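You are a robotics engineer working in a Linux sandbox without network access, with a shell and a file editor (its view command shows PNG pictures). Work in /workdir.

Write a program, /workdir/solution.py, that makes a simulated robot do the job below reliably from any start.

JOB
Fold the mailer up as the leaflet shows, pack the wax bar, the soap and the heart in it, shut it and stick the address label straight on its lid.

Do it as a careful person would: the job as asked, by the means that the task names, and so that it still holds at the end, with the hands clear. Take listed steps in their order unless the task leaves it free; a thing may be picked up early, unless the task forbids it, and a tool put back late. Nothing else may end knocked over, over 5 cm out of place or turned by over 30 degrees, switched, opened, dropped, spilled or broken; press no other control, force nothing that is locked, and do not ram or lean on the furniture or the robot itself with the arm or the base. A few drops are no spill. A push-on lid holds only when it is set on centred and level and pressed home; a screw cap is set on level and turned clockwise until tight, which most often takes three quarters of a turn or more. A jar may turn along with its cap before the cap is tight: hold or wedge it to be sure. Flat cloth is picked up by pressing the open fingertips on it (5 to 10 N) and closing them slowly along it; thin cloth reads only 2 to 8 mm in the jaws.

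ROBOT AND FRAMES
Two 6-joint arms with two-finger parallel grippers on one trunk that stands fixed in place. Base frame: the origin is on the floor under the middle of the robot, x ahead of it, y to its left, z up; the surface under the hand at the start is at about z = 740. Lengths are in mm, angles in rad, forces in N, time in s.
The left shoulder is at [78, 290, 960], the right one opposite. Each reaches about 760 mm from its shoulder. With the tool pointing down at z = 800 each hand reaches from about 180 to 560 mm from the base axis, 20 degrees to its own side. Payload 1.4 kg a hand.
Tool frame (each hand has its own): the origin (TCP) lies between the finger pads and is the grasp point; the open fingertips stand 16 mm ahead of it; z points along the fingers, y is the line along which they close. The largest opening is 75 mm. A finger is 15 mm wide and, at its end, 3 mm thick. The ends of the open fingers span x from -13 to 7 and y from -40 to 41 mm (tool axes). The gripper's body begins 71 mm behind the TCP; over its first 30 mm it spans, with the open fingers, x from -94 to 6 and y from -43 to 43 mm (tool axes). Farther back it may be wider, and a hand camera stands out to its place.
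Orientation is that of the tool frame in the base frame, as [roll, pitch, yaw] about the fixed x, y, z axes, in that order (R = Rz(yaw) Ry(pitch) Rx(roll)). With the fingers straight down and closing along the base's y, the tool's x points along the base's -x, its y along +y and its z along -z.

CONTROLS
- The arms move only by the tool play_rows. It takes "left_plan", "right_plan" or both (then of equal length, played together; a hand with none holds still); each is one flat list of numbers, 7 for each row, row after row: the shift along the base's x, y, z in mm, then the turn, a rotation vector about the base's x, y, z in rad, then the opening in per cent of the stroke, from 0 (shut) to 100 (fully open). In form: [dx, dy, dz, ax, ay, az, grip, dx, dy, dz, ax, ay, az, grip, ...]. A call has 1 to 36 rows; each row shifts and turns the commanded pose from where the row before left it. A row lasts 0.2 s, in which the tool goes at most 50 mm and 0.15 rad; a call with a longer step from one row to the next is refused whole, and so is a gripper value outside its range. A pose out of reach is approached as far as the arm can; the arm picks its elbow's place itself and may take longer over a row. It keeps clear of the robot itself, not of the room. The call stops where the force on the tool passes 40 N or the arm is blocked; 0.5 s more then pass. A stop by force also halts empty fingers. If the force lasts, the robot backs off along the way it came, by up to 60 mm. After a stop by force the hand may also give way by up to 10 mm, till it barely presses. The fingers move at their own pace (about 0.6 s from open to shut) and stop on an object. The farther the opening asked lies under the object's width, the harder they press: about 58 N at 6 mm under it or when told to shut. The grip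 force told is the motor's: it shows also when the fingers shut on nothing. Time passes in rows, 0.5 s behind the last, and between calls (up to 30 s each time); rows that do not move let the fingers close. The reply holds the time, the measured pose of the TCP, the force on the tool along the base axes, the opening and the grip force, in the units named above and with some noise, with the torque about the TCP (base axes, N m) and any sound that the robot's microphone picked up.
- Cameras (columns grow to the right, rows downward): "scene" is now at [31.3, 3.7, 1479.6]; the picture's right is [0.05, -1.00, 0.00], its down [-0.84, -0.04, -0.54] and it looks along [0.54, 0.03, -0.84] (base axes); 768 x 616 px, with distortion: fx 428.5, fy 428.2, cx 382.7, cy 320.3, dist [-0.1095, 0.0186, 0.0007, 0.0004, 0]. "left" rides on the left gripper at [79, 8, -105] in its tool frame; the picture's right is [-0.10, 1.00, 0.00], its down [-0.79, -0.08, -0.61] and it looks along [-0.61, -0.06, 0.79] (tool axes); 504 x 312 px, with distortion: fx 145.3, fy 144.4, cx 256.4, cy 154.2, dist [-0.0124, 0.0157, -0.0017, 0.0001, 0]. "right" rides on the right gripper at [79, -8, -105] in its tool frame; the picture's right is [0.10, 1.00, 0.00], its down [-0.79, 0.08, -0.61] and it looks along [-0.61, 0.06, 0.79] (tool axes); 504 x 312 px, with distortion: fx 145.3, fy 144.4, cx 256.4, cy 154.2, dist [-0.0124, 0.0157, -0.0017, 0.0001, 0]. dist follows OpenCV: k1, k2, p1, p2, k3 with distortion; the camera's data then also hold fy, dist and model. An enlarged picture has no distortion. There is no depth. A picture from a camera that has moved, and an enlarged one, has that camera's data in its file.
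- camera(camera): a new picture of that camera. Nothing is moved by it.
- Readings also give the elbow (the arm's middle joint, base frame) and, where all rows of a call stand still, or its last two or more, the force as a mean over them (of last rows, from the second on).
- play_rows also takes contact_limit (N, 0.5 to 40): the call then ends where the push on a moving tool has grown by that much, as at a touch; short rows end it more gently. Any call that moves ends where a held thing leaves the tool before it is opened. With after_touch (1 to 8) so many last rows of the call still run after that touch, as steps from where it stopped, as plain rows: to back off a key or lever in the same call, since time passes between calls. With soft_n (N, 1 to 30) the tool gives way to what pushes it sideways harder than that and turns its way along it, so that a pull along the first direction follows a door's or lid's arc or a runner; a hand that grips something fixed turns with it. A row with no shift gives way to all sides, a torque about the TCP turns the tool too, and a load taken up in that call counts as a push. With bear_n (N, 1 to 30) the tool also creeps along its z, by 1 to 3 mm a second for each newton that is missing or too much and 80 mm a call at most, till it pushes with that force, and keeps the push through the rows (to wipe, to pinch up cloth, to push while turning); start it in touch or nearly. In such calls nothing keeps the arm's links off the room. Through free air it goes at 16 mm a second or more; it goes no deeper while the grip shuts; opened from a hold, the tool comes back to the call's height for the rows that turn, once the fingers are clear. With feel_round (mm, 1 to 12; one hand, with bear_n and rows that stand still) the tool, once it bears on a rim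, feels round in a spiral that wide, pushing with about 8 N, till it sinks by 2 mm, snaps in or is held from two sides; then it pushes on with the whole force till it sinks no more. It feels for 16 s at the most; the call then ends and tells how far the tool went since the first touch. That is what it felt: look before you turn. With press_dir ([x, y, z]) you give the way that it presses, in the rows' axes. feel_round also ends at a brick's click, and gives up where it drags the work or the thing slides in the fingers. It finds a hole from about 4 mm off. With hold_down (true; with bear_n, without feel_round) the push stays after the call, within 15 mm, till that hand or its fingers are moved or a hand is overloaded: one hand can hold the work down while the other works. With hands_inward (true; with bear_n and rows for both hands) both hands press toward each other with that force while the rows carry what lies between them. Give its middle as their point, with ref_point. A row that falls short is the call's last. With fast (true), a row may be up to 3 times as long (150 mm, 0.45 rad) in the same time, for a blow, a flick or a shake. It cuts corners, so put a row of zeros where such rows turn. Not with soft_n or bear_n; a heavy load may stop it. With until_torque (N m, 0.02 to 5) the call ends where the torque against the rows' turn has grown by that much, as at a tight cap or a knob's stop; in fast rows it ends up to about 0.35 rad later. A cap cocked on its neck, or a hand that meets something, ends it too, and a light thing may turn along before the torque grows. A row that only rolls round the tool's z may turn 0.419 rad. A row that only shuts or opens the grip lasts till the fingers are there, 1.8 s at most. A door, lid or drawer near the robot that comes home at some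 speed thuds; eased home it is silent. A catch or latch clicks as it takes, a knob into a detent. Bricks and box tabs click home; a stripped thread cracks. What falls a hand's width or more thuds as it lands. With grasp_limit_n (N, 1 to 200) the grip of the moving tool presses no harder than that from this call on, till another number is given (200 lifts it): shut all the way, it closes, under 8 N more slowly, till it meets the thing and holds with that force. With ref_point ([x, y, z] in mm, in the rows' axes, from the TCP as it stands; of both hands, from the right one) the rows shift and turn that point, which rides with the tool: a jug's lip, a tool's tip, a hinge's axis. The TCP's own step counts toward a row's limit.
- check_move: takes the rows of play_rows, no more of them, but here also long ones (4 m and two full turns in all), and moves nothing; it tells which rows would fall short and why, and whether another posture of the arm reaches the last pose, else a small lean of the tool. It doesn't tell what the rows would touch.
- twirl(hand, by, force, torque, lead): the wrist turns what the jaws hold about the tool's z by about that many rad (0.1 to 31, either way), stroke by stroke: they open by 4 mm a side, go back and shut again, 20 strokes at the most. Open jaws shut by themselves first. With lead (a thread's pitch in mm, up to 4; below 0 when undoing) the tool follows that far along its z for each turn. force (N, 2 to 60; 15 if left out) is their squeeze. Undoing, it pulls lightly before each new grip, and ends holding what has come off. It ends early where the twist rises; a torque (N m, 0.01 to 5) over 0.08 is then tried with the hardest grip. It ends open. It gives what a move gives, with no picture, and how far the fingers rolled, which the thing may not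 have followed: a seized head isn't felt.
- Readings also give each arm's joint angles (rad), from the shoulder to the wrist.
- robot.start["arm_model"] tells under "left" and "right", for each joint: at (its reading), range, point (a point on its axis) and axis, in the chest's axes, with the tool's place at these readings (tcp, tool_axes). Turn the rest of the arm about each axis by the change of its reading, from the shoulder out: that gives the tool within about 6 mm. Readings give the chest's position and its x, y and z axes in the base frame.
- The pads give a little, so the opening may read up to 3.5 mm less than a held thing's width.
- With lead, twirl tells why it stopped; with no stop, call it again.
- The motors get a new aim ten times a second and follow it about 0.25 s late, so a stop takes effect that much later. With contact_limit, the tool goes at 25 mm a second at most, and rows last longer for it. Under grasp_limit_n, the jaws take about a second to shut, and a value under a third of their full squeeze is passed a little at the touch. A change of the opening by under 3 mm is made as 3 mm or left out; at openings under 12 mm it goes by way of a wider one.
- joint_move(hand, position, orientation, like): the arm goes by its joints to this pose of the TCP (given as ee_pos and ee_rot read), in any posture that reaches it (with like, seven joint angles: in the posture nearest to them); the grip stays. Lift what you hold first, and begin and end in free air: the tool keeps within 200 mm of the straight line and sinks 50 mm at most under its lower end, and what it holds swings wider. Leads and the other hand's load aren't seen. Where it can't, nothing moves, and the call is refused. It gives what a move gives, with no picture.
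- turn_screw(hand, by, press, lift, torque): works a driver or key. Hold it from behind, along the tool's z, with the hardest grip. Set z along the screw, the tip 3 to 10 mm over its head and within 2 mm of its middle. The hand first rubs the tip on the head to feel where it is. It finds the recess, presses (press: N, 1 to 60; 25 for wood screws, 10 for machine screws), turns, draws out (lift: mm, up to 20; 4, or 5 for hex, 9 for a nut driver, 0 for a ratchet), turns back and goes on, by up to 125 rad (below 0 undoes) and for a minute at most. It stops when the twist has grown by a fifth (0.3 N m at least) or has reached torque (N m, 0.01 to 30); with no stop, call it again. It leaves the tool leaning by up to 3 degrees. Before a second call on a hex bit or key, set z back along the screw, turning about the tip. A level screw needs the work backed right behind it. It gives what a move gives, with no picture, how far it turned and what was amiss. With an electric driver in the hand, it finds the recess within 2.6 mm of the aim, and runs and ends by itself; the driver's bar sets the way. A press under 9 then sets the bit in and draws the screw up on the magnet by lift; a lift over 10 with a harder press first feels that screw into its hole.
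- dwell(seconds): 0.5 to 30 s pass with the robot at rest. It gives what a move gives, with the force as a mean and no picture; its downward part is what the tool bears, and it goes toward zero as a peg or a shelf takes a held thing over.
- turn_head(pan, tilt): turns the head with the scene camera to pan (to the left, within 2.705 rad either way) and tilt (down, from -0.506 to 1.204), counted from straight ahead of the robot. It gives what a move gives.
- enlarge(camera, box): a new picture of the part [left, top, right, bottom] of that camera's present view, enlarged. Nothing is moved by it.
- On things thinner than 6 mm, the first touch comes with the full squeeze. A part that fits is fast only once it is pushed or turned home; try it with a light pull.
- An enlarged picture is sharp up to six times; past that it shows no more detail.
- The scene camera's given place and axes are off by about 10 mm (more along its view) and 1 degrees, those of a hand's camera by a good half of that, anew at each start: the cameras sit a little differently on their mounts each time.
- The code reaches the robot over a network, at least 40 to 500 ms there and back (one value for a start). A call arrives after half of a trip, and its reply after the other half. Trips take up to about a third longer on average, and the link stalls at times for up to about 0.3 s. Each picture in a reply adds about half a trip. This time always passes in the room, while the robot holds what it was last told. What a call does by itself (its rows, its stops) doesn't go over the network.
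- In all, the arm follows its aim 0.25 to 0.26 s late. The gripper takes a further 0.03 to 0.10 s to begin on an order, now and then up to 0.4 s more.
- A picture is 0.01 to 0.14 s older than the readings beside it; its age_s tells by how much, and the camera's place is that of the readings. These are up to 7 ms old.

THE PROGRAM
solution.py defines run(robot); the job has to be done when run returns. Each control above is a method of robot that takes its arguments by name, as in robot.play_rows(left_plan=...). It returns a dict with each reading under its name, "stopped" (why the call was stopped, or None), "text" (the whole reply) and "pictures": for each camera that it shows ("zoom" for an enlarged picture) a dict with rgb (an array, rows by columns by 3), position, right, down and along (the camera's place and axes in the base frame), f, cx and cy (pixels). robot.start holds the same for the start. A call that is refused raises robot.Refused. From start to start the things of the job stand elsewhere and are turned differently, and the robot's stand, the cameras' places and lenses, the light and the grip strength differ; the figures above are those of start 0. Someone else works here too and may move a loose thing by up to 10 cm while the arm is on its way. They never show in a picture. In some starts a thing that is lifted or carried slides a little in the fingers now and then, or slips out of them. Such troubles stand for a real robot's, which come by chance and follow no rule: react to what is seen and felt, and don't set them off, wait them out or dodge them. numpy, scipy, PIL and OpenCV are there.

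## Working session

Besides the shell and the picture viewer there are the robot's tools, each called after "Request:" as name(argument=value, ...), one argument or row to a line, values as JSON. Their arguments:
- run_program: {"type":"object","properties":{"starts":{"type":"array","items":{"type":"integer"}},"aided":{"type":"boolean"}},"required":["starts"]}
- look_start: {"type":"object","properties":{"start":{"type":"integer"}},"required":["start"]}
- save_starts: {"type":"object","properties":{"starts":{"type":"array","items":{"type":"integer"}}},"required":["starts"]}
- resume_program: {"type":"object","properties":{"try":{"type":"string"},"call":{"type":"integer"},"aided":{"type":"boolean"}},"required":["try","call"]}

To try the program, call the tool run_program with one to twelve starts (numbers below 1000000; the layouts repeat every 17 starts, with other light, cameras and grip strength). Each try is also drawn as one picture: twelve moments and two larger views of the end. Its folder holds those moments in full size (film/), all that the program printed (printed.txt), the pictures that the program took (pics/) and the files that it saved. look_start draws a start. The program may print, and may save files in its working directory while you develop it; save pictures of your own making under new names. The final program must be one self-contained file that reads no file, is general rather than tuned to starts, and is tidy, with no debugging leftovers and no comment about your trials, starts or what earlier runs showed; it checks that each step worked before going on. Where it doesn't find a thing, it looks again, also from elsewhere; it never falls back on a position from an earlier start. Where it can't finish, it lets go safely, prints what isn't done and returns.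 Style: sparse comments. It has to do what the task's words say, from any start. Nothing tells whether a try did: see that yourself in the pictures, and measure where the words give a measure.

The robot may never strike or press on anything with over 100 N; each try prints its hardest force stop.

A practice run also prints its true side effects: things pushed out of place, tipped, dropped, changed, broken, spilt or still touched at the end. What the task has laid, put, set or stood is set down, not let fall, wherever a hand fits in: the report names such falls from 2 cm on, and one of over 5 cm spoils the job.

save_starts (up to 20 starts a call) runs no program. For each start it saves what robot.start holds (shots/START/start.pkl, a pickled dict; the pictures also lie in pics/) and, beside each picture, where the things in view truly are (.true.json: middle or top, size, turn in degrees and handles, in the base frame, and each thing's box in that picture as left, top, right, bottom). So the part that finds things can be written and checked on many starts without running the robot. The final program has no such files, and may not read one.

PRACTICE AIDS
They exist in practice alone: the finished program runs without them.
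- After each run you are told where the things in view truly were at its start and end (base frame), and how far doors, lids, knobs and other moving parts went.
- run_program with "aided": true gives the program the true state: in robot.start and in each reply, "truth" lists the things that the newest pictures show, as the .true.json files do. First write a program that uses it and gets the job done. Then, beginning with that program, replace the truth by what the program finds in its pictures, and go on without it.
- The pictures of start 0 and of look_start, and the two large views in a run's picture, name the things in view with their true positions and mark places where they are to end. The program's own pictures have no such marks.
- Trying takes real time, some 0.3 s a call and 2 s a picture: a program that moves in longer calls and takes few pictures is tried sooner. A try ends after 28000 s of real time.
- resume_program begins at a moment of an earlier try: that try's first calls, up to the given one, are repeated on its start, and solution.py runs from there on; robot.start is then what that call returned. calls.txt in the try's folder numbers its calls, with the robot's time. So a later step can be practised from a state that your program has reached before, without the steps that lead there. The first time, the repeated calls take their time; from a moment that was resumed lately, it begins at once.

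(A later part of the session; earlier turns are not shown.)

```bash
cd /workdir && sed -n 621,1180p solution.py
```

```text
    def crease(self, name):
        return self.poses()[PANELS[name].parent] @ PANELS[name].crease

    def dots(self, names=PANELS):
        poses = self.poses()
        return np.concatenate([apply(poses[n], PANELS[n].dots) for n in names])


def hull(points):
    """Planes that bound the points: the hull's faces, and more that cut its sharp corners."""
    ways = vec(*[unit(d) for d in np.mgrid[-1:2, -1:2, -1:2].reshape(3, -1).T if d.any()])
    planes = np.concatenate([spatial.ConvexHull(points).equations, np.column_stack([ways, -(points @ ways.T).max(0)])])
    return np.unique(planes.round(4), axis=0)


def brick(xs, ys, zs):
    return vec(*[(x, y, z) for x in xs for y in ys for z in zs])


FINGER_CUTS = [brick((6, x), (0, y), (z,))
               for x, y, z in ((-5, 2, 0), (-31, 5.5, -25), (-64, 15, -50), (-94, 24, -60), (-94, 24, -72))]
FINGER = [np.concatenate(pair) for pair in zip(FINGER_CUTS, FINGER_CUTS[1:])]
BODY = [brick((-94, 6), (-45, 45), (-72, -97)), brick((61, 97), (-26, 26), (-102, -140)),
        brick((0, 70), (-14, 14), (-105, -135))]
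FINGER_HULLS, BODY_HULLS = [hull(p) for p in FINGER], [hull(p) for p in BODY]


def to_segment(points, a, b):
    s = np.clip((points - a) @ (b - a) / ((b - a) @ (b - a)), 0, 1)
    return np.linalg.norm(points - a - s[:, None] * (b - a), axis=1)


class Shape:
    """The room that one arm takes up with its fingertips at t."""

    def __init__(self, arm, t, gap=0.0):
        q, self.room = arm.joints(t)
        self.t, self.gap = t, gap
        tool, p, axes = chain(arm.hand, q)
        p = apply(t @ inv(tool @ TIP), [*p[:5], p[4] + 68 * SIDE[arm.hand] * axes[4]])
        self.links = [(apply(t, (-44, 0, -110)), p[4], 33), (p[5], p[4], 35), (p[4], p[3], 43), (p[3], p[2], 45),
                      (p[2], p[1], 50)]

    def distance(self, points):
        """How far each point is from the arm."""
        v = apply(inv(self.t), points)
        d = [(v @ h[:, :3].T + h[:, 3]).max(1) for h in BODY_HULLS]
        v[:, 1] = np.abs(v[:, 1]) - self.gap / 2
        d += [(v @ h[:, :3].T + h[:, 3]).max(1) for h in FINGER_HULLS]
        return np.min(d + [to_segment(points, a, b) - r for a, b, r in self.links], 0)

    def parts(self):
        fingers = [(p + (0, self.gap / 2, 0)) * (1, s, 1) for p in FINGER for s in (1, -1)]
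        return [(apply(self.t, p), 0) for p in fingers + BODY] + [(vec(a, b), r) for a, b, r in self.links]

    def balls(self):
        finger = np.concatenate(FINGER_CUTS) + (0, self.gap / 2, 0)
        corners = apply(self.t, np.concatenate([finger, finger * (1, -1, 1),
                                                brick((-94, -44, 6), (-45, 0, 45), (-72, -97)), BODY[1]]))
        balls = [(*(a + (b - a) * s), r) for a, b, r in self.links for s in np.linspace(0, 1, 5)]
        return np.concatenate([np.column_stack([corners, np.zeros(len(corners))]), balls])

    def apart(self, other):
        return min((a.distance(b[:, :3]) - b[:, 3]).min() for a, b in ((self, other.balls()), (other, self.balls())))

    def off_table(self):
        b = np.delete(self.balls(), np.r_[0:8, 20:28], 0)
        return (b[:, 2] - b[:, 3]).min() - TABLE

    def off_trunk(self):
        b = self.balls()[:-7]
        return (np.linalg.norm(np.maximum(np.abs(b[:, :3] - (0, 0, 800)) - (165, 500, 50), 0), axis=1) - b[:, 3]).min()


def hand_pose(p, lean_x, lean_y, spin):
    """Fingertips at p, the camera toward the bearing spin, and the wrist then leaned toward x and y, in degrees."""
    return pose(p, rot(vec(-lean_y, lean_x, 0) * DEG) @ turn(Z, spin + 180) @ DOWN)


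# ---- Finding the folded mailer ----

SIDES = max(len(p.corners) for p in PANELS.values())
NORMALS = vec(*[np.resize(p.normals, (SIDES, 2)) for p in PANELS.values()])
OFFSETS = vec(*[np.resize(p.offsets, SIDES) for p in PANELS.values()])


def family(name):
    return [name] + [n for child, p in PANELS.items() if p.parent == name for n in family(child)]


def face_seen(poses, eye, rays):
    """For each ray, the number of the panel whose coloured face it meets first; -1 for a cut edge or none."""
    back = vec(*[inv(poses[n]) for n in PANELS])
    o, d = back[:, :3, :3] @ eye + back[:, :3, 3], rays @ back[:, :3, :3].transpose(0, 2, 1)
    depths = []
    for z in (CARD * (o[:, 2] > CARD / 2), CARD * (o[:, 2] <= CARD / 2)):
        s = (z - o[:, 2])[:, None] / (d[..., 2] + 1e-12)
        p = o[:, None, :2] + s[..., None] * d[..., :2]
        inside = ((p @ NORMALS.transpose(0, 2, 1)) < OFFSETS[:, None] + 0.01).all(-1) & (s > 0)
        depths.append(np.where(inside, s, np.inf))
    depths = np.concatenate(depths + [np.full((1, len(rays)), 1e9)])
    first = depths.argmin(0)
    return np.where(first < len(PANELS), first, -1)


class Edges:
    """The places in a view where the mailer's colour should end at the given panels' rims, as the model has it."""

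    def __init__(self, view, mailer, names, hidden):
        poses, eye, order = mailer.poses(), view.pose[:3, 3], list(PANELS)
        local, owner, uv, normal, faces = [], [], [], [], []
        for n in names:
            p, t = PANELS[n], poses[n]
            for z in (0, CARD):
                rim = np.column_stack([p.rim, np.full(len(p.rim), z)])
                a, b = view.project(apply(t, [rim, rim + p.rim_along]))
                local.append(rim)
                uv.append(a)
                normal.append((b - a)[:, ::-1] * (1, -1))
                owner += [order.index(n)] * len(rim)
            faces.append(apply(t, np.column_stack([p.face, np.full(len(p.face), CARD / 2)])))
        local, owner, uv, normal = np.concatenate(local), np.array(owner), np.concatenate(uv), np.concatenate(normal)
        normal /= np.linalg.norm(normal, axis=1, keepdims=True) + 1e-9
        faces = view.project(np.concatenate(faces))
        probes = np.concatenate([uv + k * normal for k in (-2, -0.4, 0.4, 2)] + [faces])
        teal = face_seen(poses, eye, view.rays(probes)) >= 0
        free = view.inside(probes, 4) & (view.sample(hidden, probes) < 0.5)
        n = 4 * len(uv)
        a, b, c, d = teal[:n].reshape(4, -1)
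        ok = (a == b) & (b != c) & (c == d) & free[:n].reshape(4, -1).all(0)
        normal[c] *= -1
        self.view, self.local, self.owner, self.uv, self.normal = view, local[ok], owner[ok], uv[ok], normal[ok]
        self.faces = faces[teal[n:] & free[n:]]

    def tealness(self, uv):
        return np.clip((self.view.sample(self.view.hue, uv) - 0.03) / 0.09, 0, 1) if len(uv) else np.zeros(0)

    def evidence(self):
        return np.max([self.tealness(self.uv + (k - 2) * self.normal)
                       * (1 - self.tealness(self.uv + (k + 2) * self.normal))
                       for k in (-2, 0, 2)], 0)

    def score(self):
        return (self.evidence() - 0.35).sum() - (1 - self.tealness(self.faces)).sum()

    def snap(self, reach):
        """Moves each place to the nearest end of the colour; tells which were found."""
        if not len(self.uv):
            return np.zeros(0, bool)
        s = np.arange(-reach - 3, reach + 3.01, 0.5)
        line = self.uv[:, None] + s[None, :, None] * self.normal[:, None]
        tint, teal = ndimage.gaussian_filter1d(self.view.sample(self.view.tint, line), 1.2, axis=1), self.tealness(line)
        drop = (tint[:, 5:-7] - tint[:, 7:-5]) * teal[:, 2:-10] * (1 - teal[:, 10:-2])
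        k = (drop * (1 - 0.5 * np.abs(s[6:-6]) / reach)).argmax(1)
        i = np.arange(len(k))
        self.uv = self.uv + s[k + 6, None] * self.normal
        return (teal[i, k + 2] > 0.6) & (teal[i, k + 10] < 0.5) & (drop[i, k] > 2)

    def points(self, poses):
        t = vec(*[poses[n] for n in PANELS])[self.owner]
        return (t[:, :3, :3] @ self.local[..., None])[..., 0] + t[:, :3, 3]

    def miss(self, poses):
        return ((self.view.project(self.points(poses)) - self.uv) * self.normal).sum(1)


def arm_mask(view, shapes):
    mask = np.zeros((view.h, view.w), np.uint8)
    for shape in shapes:
        for part, radius in shape.parts():
            depth = apply(inv(view.pose), part)[:, 2].min()
            if depth > 20 + 2 * radius:
                outline = cv2.convexHull(np.int32(np.clip(view.project(part), -20000, 20000)))
                cv2.fillConvexPoly(mask, outline, 1)
                cv2.polylines(mask, [outline], True, 1, int(min(2 * (radius + 3) * view.f[0] / depth, 900)) + 1)
    return mask.astype(np.float32)


def scan_crease(view, hidden, mailer, names, angles, unsure):
    """The best fitting angle, the same for each of the named creases."""
    parts = [n for n in family(names[0]) if not any(n in family(u) for u in unsure if u in family(names[0]))]

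    def score(a):
        return Edges(view, mailer.bent(dict.fromkeys(names, a)), parts, hidden).score()

    lever = np.linalg.norm(apply(inv(mailer.crease(names[0])), mailer.dots(parts))[:, ::2], axis=1).max()
    best = max(np.arange(angles[0], angles[1] + 1, min(2, 180 / lever)), key=score)
    return mailer.bent(dict.fromkeys(names, float(best)))


def search_mailer(view, hidden, mailer):
    """Where the mailer's outline fits best, far round its last place."""
    teal = cv2.blur(np.clip((view.hue - 0.03) / 0.09, 0, 1), (5, 5))
    shifts = np.mgrid[-112:113:7, -112:113:7, :1].reshape(3, -1).T
    best = (-1, mailer)
    for yaw in range(-30, 31, 5):
        turned = Mailer(mailer.place @ level(0, 0, yaw, 0), mailer.angle)
        e = Edges(view, turned, PANELS, 0 * hidden)
        uv, normal = view.project(e.points(turned.poses())[::3] + shifts[:, None]), 8 * e.normal[::3]
        score = (view.sample(teal, uv - normal) - view.sample(teal, uv + normal)).sum(1)
        if score.max() > best[0]:
            best = score.max(), Mailer(shifted(turned.place, shifts[score.argmax()]), mailer.angle)
    return best[1]


def fit_mailer(view, hidden, mailer, free, reaches=(8, 5, 3, 2)):
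    """Fits the mailer's place and the named creases to the view; gives it with the share of its edges that fit."""
    x = np.zeros(3 + len(free))

    def model(x):
        angles = {n: mailer.angle[n] + a for n, a in zip(free, x[3:])}
        return Mailer(mailer.place @ level(*x[:3], 0), mailer.angle | angles)

    for reach in reaches:
        edges = Edges(view, model(x), PANELS, hidden)
        found = edges.snap(reach)

        def error(x):
            return edges.miss(model(x).poses()) * found

        r = error(x)
        jac = np.column_stack([(error(x + 0.05 * d) - r) / 0.05 for d in np.eye(len(x))])
        prior, dx = np.diag([0.02] * 3 + [0.05] * len(free)), 0 * x
        for _ in range(8):
            w = 1 / (1 + ((r + jac @ dx) / (0.3 * reach)) ** 2)
            dx = -np.linalg.solve(jac.T @ (jac * w[:, None]) + prior, jac.T @ (r * w) + prior @ x)
        x = x + dx
    return model(x), (found & (np.abs(r + jac @ dx) < 1.5)).sum() / max(len(found), 50)


# ---- Calibration ----

def fingertip_ray(view):
    """Direction to the end of the shut fingers, a dark blunt cone in an enlarged picture of their own camera."""
    y, x = np.mgrid[-70:71, -50:51] * 870 / view.f[0]
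    depth = np.minimum(y, (9.5 + 0.39 * y - np.abs(x)) / 1.07)
    edge = -depth * np.exp(-depth ** 2 / 18) * (y < 60)
    edge = (edge - np.abs(edge) * edge.sum() / np.abs(edge).sum()) * 2 / np.abs(edge).sum()
    contrast = cv2.filter2D(np.log(view.rgb.max(2) + 10.0), -1, edge)
    v, u = np.unravel_index(contrast.argmax(), contrast.shape)
    return (vec(u, v) - view.c) / view.f if contrast.max() > 0.7 else None


SURVEY = ((-20, 40, 190, 0, 25, 0), (-90, 110, 130, 40, 0, 30), (-110, 40, 120, 10, 10, -70),
          (40, 110, 120, 30, 15, -110), (90, 0, 120, -20, 35, -40), (-20, -90, 120, 15, 20, 10),
          (-100, -30, 110, 0, 0, 50), (0, 90, 110, 25, 30, 60), (10, 20, 100, 0, 25, -10))


def survey_poses(hand, middle):
    s = SIDE[hand]
    for dx, dy, z, lean_x, lean_y, spin in SURVEY:
        yield pose(middle + vec(dx, dy * s, z), turn(X, -lean_x * s) @ turn(Y, -lean_y) @ turn(Z, spin * s) @ DOWN)


def drop_strays(arm):
    """Fits the arm without the pictures that the others don't bear out. Gives the errors of the rest."""
    def fit(shots):
        arm.shots, arm.x = list(shots), arm.EXPECTED.copy()
        return [arm.fit() for _ in range(3)][-1]

    errors = fit(arm.shots)
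    while errors.max() > 3.3 and len(errors) > 5:
        errors = fit(min(itertools.combinations(arm.shots, len(errors) - 1), key=lambda shots: fit(shots).sum()))
    return errors


def calibrate_arm(rig, hand, blank):
    """Fits the arm's true kinematics to what its camera sees of the flat blank. Tells whether they fit."""
    arm = rig.arm[hand]
    arm.shots = []
    middle = apply(blank, (0, 50, 0))
    middle[:2] = np.clip(middle[:2], (390, -60), (470, 60))
    for t in survey_poses(hand, middle):
        if arm.joints(t)[1] < 0.03:
            continue
        rig.travel({hand: Way(t, 0)})
        view, q = rig.hand_view(hand), rig.joints(hand)
        if not arm.shots:
            view.pose = blank @ inv(find_flat_blank(view)) @ view.pose
        fitting, miss = locate_camera(view, blank, (25, 18, 12, 8, 5, 3, 2)[2 * (len(arm.shots) > 2):])
        if fitting < 70 or miss > 0.22:
            continue
        arm.shots.append((q, arm.load(q), view.pose))
        if arm.tip_ray is None:
            arm.tip_ray = fingertip_ray(rig.hand_view(hand, [216, 120, 300, 172]))
        arm.fit()
        rig.way[hand] = Way(arm.tip(rig.aim[hand]), 0)
    fits = len(arm.shots) > 3 and np.median(drop_strays(arm)) < 5
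    rig.way[hand] = Way(arm.tip(rig.aim[hand]), 0)
    rig.travel({hand: [shifted(rig.way[hand].t, (0, 0, 80)), PARK[hand]]})
    return fits


# ---- Sliding the flat blank ----

def finger_pose(hand, p):
    """A hand that points down at p, leaning toward its own shoulder as far as its reach asks for."""
    out = vec(p[0] - 60, p[1] - 300 * SIDE[hand], 0)
    lean = np.clip((np.linalg.norm(out) - 380) / 4.5, 0, 40) * DEG
    z = unit(unit(out) * math.tan(lean) - Z - SIDE[hand] * 0.2 * Y)
    return pose(p, frame(z, unit(Y + 0.3 * SIDE[hand] * X)))


def find_table_edge(view):
    """How far ahead the table begins, where the work is done."""
    xs, ys = np.meshgrid(np.arange(100, 640, 2.0), np.arange(-400, 501, 10.0))
    uv = view.project(np.stack([xs, ys, 0 * xs + TABLE], -1))
    rgb, wood = view.sample(view.rgb, uv), view.sample(view.wood, uv) > 0.5
    r, g, _ = np.median(rgb[wood & (xs > 340)], 0)
    top = wood & (rgb[..., 1] > 0.68 * g) & (rgb[..., 1] > (g / r - 0.07) * rgb[..., 0])
    step = ndimage.correlate1d(top.astype(float), np.repeat([-1.0, 1.0], 10), axis=1)

    def fit(line):
        columns = np.round((line[0] + line[1] * ys[:, 0] - 100) / 2).astype(int)
        return step[np.arange(len(ys)), columns.clip(0)].sum()

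    x, slope = max(((x, k) for x in range(130, 380, 3) for k in np.arange(-0.2, 0.21, 0.02)), key=fit)
    return x + 120 * abs(slope)


MIDDLE = pose((0, 48, 0))
FOLLOW = 0.7


def between(a, b, s):
    """Part of the way from place a to place b, turning about the blank's middle."""
    return blend(a @ MIDDLE, b @ MIDDLE, s) @ inv(MIDDLE)


def off_card(points):
    return np.min([p.beyond(points) for p in PANELS.values()], 0)


def choose_fingers(rig, mailer, goal, edge):
    """Two points on the flat blank by which the hands can take it to the goal, though they slip on it."""
    grid = np.mgrid[-210:211:15, -105:286:15].reshape(2, -1).T
    grid = np.column_stack([grid, np.full(len(grid), CARD)])
    shares = np.linspace(0, 1, 5)
    tracks = np.stack([apply(between(mailer.place, goal, s / FOLLOW), grid) for s in shares], 1)
    slips = np.stack([apply(inv(between(mailer.place, goal, s)), tracks[:, k]) for k, s in enumerate(shares)], 1)
    on_card = np.max([off_card(slips + d) for d in 10 * vec(X, Y, -X, -Y)], (0, 2)) < 2
    usable = {}
    for h in HANDS:
        reach = np.linalg.norm(tracks[..., :2] - (60, 300 * SIDE[h]), axis=-1)
        ok = (tracks[..., 0] > max(edge + 25, 270)) & (reach > 250) & (reach < 560) & (tracks[..., 1] > -215)
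        usable[h] = np.flatnonzero(ok.all(1) & on_card), np.maximum(reach.max(1) - 430, 0)
    (i, far_i), (j, far_j) = usable[L], usable[R]
    across = (tracks[i][:, None, :, 1] - tracks[j][:, :, 1]).min(-1)
    span = np.linalg.norm(grid[i][:, None] - grid[j], axis=-1)
    off = np.linalg.norm((grid[i][:, None] + grid[j]) / 2 - (0, 48, CARD), axis=-1)
    cost = np.abs(span - 320) + 0.5 * off + 0.7 * (far_i[i][:, None] + far_j[j]) + np.maximum(160 - across, 0)
    cost[(across < 100) | (span < 220)] = np.inf
    for k in np.argsort(cost, None)[:12]:
        a, b = np.unravel_index(k, cost.shape)
        if np.isfinite(cost[a, b]):
            shapes = [[Shape(rig.arm[h], finger_pose(h, p)) for p in tracks[n]] for h, n in ((L, i[a]), (R, j[b]))]
            if all(min(l.room, r.room) > 0.08 and l.apart(r) > 20 and min(l.off_trunk(), r.off_trunk()) > 10
                   for l, r in zip(*shapes)):
                return {L: grid[i[a]], R: grid[j[b]]}
    return None


def stroke(rig, mailer, goal, points):
    """Presses on two points of the blank and slides it toward the goal."""
    def ways(s, up=0.0, down=0.0, drag=0.0):
        out = {}
        for h, p in points.items():
            here, ahead = (apply(between(mailer.place, goal, k / FOLLOW), p) for k in (s, s + 0.01))
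            out[h] = Way(finger_pose(h, here + up * Z), 0, -down * Z + drag * unit(ahead - here + 1e-6))
        return out

    def paths(steps):
        return {h: [w[h] for w in steps] for h in HANDS}

    rig.travel(paths([ways(0, 90), ways(0, 30)]))
    rig.move(paths([ways(0, 8), ways(0), ways(0, down=4)] + [ways(s, 0, 4, 2) for s in np.linspace(0, 1, 7)]), 16)
    for h in HANDS:
        rig.way[h] = Way(rig.at(h), rig.way[h].gap, rig.force(h))
    rig.move({h: [shifted(rig.at(h), up * Z) for up in (0, 10, 90)] for h in HANDS})


def slide_flat(rig, mailer, goal, edge):
    """Slides the flat blank clear of the things round it, turns it there and brings it to the goal."""
    middle = vec(edge + 205, 20, TABLE)
    for _ in range(16):
        turning = abs(wrap(yaw_of(goal) - yaw_of(mailer.place)))
        if turning < 4 and np.linalg.norm(goal[:3, 3] - mailer.place[:3, 3]) < 12:
            return mailer
        aim = goal
        if turning > 25:
            centred = np.linalg.norm((mailer.place @ MIDDLE)[:3, 3] - middle) < 35
            aim = pose(middle, (goal if centred else mailer.place)[:3, :3]) @ inv(MIDDLE)
        for share in 0.8 ** np.arange(10):
            there = between(mailer.place, aim, share)
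            points = choose_fingers(rig, mailer, there, edge)
            if points:
                break
        else:
            raise Failed("the blank lies where the hands can't slide it")
        stroke(rig, mailer, there, points)
        mailer = see_flat(rig)
    raise Failed("the blank doesn't follow the hands")


def shapes_now(rig):
    return [Shape(rig.arm[h], rig.at(h), rig.width(h)) for h in HANDS]


def see_flat(rig):
    place = find_flat_blank(rig.scene_view())
    view = rig.close_up(apply(place, (0, 50, 0)), 330)
    return fit_mailer(view, arm_mask(view, shapes_now(rig)), Mailer(place), [], (20, 12, 6, 3, 2))[0]


# ---- Working on the mailer ----

def backed(t, back, up=0.0):
    return shifted(t @ pose((0, 0, -back)), up * Z)


def about(crease, angle):
    return crease @ pose((0, 0, 0), turn(Y, -angle)) @ inv(crease)


def lies_at(mailer, place, within):
    off, turned = np.linalg.norm(mailer.place[:3, 3] - place[:3, 3]), wrap(yaw_of(mailer.place) - yaw_of(place))
    return off < within and abs(turned) < within / 2


def curve(x, table):
    values = np.array(list(table.values()), float)
    return np.apply_along_axis(lambda column: np.interp(x, list(table), column), 0, values)


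def postures(path):
    for a, b in zip(path, path[1:]):
        yield from (a + (b - a) * s for s in np.linspace(1, 0, int(np.abs(b - a).max() * 10) + 2)[:-1])


class Bench:
    """The mailer as last seen, and the hands' ways in its coordinates. With side -1, left and right are swapped."""

    def __init__(self, rig, mailer, edge, left_edge):
        self.rig, self.mailer, self.edge, self.left_edge = rig, mailer, edge, left_edge
        self.tries = self.misses = 0
        self.turn_to(R)

    def turn_to(self, hand):
        self.worker, self.holder, self.side = hand, OTHER[hand], -SIDE[hand]

    def way(self, p, lean, force=(0, 0, 0), gap=0.0, off=(0, 0, 0)):
        s, place = self.side, self.mailer.place
        t = hand_pose(vec(s, 1, 1) * p, s * lean[0], lean[1], 90 + s * (lean[2] - 90))
        return Way(place @ t @ pose(-vec(1, s, 1) * off), gap, place[:3, :3] @ (vec(s, 1, 1) * force))

    def name(self, part):
        return part if part in PANELS else self.worker + " " + part

    def on(self, part, p, angles):
        """The point p of the flat blank, and the part's inward normal, with the creases at these angles."""
        flip = vec(self.side, 1, 1)
        bent = self.mailer.angle | {self.name(n): a for n, a in angles.items()}
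        t = Mailer(np.eye(4), bent).poses()[self.name(part)]
        return flip * apply(t, flip * p), flip * t[:3, 2]

    def push(self, part, angles, p, lean, force=0.0, **more):
        """The fingertips at the point p of a part as it stands at these angles, pushing it on."""
        point, normal = self.on(part, p, angles)
        return self.way(point, lean, force * normal, **more)

    def fold(self, hand, ways, hold=4.0):
        """Pushes along the ways, harder where the fingertips are pushed aside, and holds the last."""
        rig, extra = self.rig, np.zeros(3)
        for way in ways:
            rig.move({hand: Way(way.t, way.gap, way.force + extra)}, 6)
            miss, axis = way.t[:3, 3] - rig.tip(hand), way.t[:3, 2]
            extra = 0.75 * extra + 0.06 * (miss - axis * (miss @ axis))
            extra *= min(1.0, 2.5 / np.linalg.norm(extra))
        if hold:
            rig.ask("dwell", seconds=hold)

    def standing(self):
        """Points on what stands up of the mailer."""
        dots = self.mailer.dots()[::2]
        return np.concatenate([dots[dots[:, 2] > TABLE + 8], [self.mailer.place[:3, 3]]])

    def bring(self, hand, way, load=0):
        """Takes the hand, with a load of that radius, to the way, round the mailer, the other arm and the props."""
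        rig, arm = self.rig, self.rig.arm[hand]
        other = Shape(rig.arm[OTHER[hand]], rig.at(OTHER[hand]), rig.width(OTHER[hand]))
        dots, gap = self.standing(), max(way.gap, rig.way[hand].gap, rig.width(hand))

        def room(q):
            shape = Shape(arm, arm.tip(q), gap)
            balls = shape.balls()
            low = balls[:, 2] - balls[:, 3] - TABLE
            feeder = np.maximum(balls[:, 1] - balls[:, 3] + 260, low - 80)
            leaflet = self.edge + 500 - balls[:, 0] - balls[:, 3]
            near = min(shape.distance(dots).min(), np.linalg.norm(dots - shape.t[:3, 3], axis=1).min() - load)
            return vec(near, shape.apart(other) - 10, shape.off_trunk(), low.min() - 15,
                       min(feeder.min(), leaflet.min()))

        start, end = arm.nearest(rig.way[hand].t), arm.nearest(way.t)
        near = [np.minimum(room(q), 22) - 2 for q in (start, end)]
        dice, best = np.random.RandomState(0), (-1e9, None)
        for i in range(80):
            bend = dice.randn(2, 6) * 0.35 + dice.randn(6) * 0.5 + (0, -0.9, -0.6, 0.9, 0, 0)
            vias = start + (end - start) * np.sort(dice.rand(2, 1), 0) + bend * min(i * 0.03, 0.6)
            vias = np.clip(vias, Q_MIN + (0.1, 0.1, 0.5, 0.1, 0.3, 0.1), Q_MAX - (0.1, 0.1, 0.1, 0.15, 0.3, 0.1))
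            path, worst = [start, *vias, end] if i else [start, end], 0.0
            for q in postures(path):
                wanted = np.minimum(np.minimum(*[n + 25 * np.abs(q - e).max() for n, e in zip(near, (start, end))]), 20)
                worst = min(worst, (room(q) - wanted).min())
                if worst <= best[0]:
                    break
            best = max(best, (worst, path), key=lambda b: b[0])
            if worst == 0:
                break
        return rig.travel({hand: [Way(arm.tip(q), way.gap) for q in best[1][1:-1]] + [way]}, holding=load > 0)

    def go(self, hand, way):
        self.bring(hand, way)
        there = np.linalg.norm(self.rig.tip(hand) - way.t[:3, 3]) < 25
        expect(there and not self.rig.reply["stopped"], "an arm was held up on its way")

    def parked(self, hand):
        return np.linalg.norm(self.rig.tip(hand) - PARK[hand][:3, 3]) < 40

    def unmoved(self):
        """Tells whether the mailer still lies where it did."""
        before = self.mailer
        self.look()
        if not lies_at(self.mailer, before.place, 12):
            return False
        self.mailer = before
        return True

    def approach(self, hand, way):
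        self.go(hand, way)
        expect(not self.parked(OTHER[hand]) or self.unmoved(), "the mailer has been moved")

    def press(self, hand, p, lean, force, gap=0.0):
        """Holds the mailer down at p with the shut fingers."""
        down = self.way(p, lean, gap=gap)
        self.approach(hand, Way(backed(down.t, 20, 60), gap))
        self.rig.move({hand: backed(down.t, 6, 10)})
        self.rig.move({hand: [down, Way(force=-force * Z)]}, 8)

    def leave(self, hand, back=20, up=60, gap=None):
        rig = self.rig
        here = rig.at(hand)
        rig.way[hand] = Way(here, rig.way[hand].gap, rig.force(hand))
        rig.move({hand: [here, Way(gap=gap), backed(here, 12), backed(here, back), backed(here, back, up)]}, 25)

    def park(self, *hands):
        for hand in (hands or HANDS) * 3:
            if not self.parked(hand):
                self.bring(hand, Way(PARK[hand], 0))
                self.rig.catch_up(hand)
```

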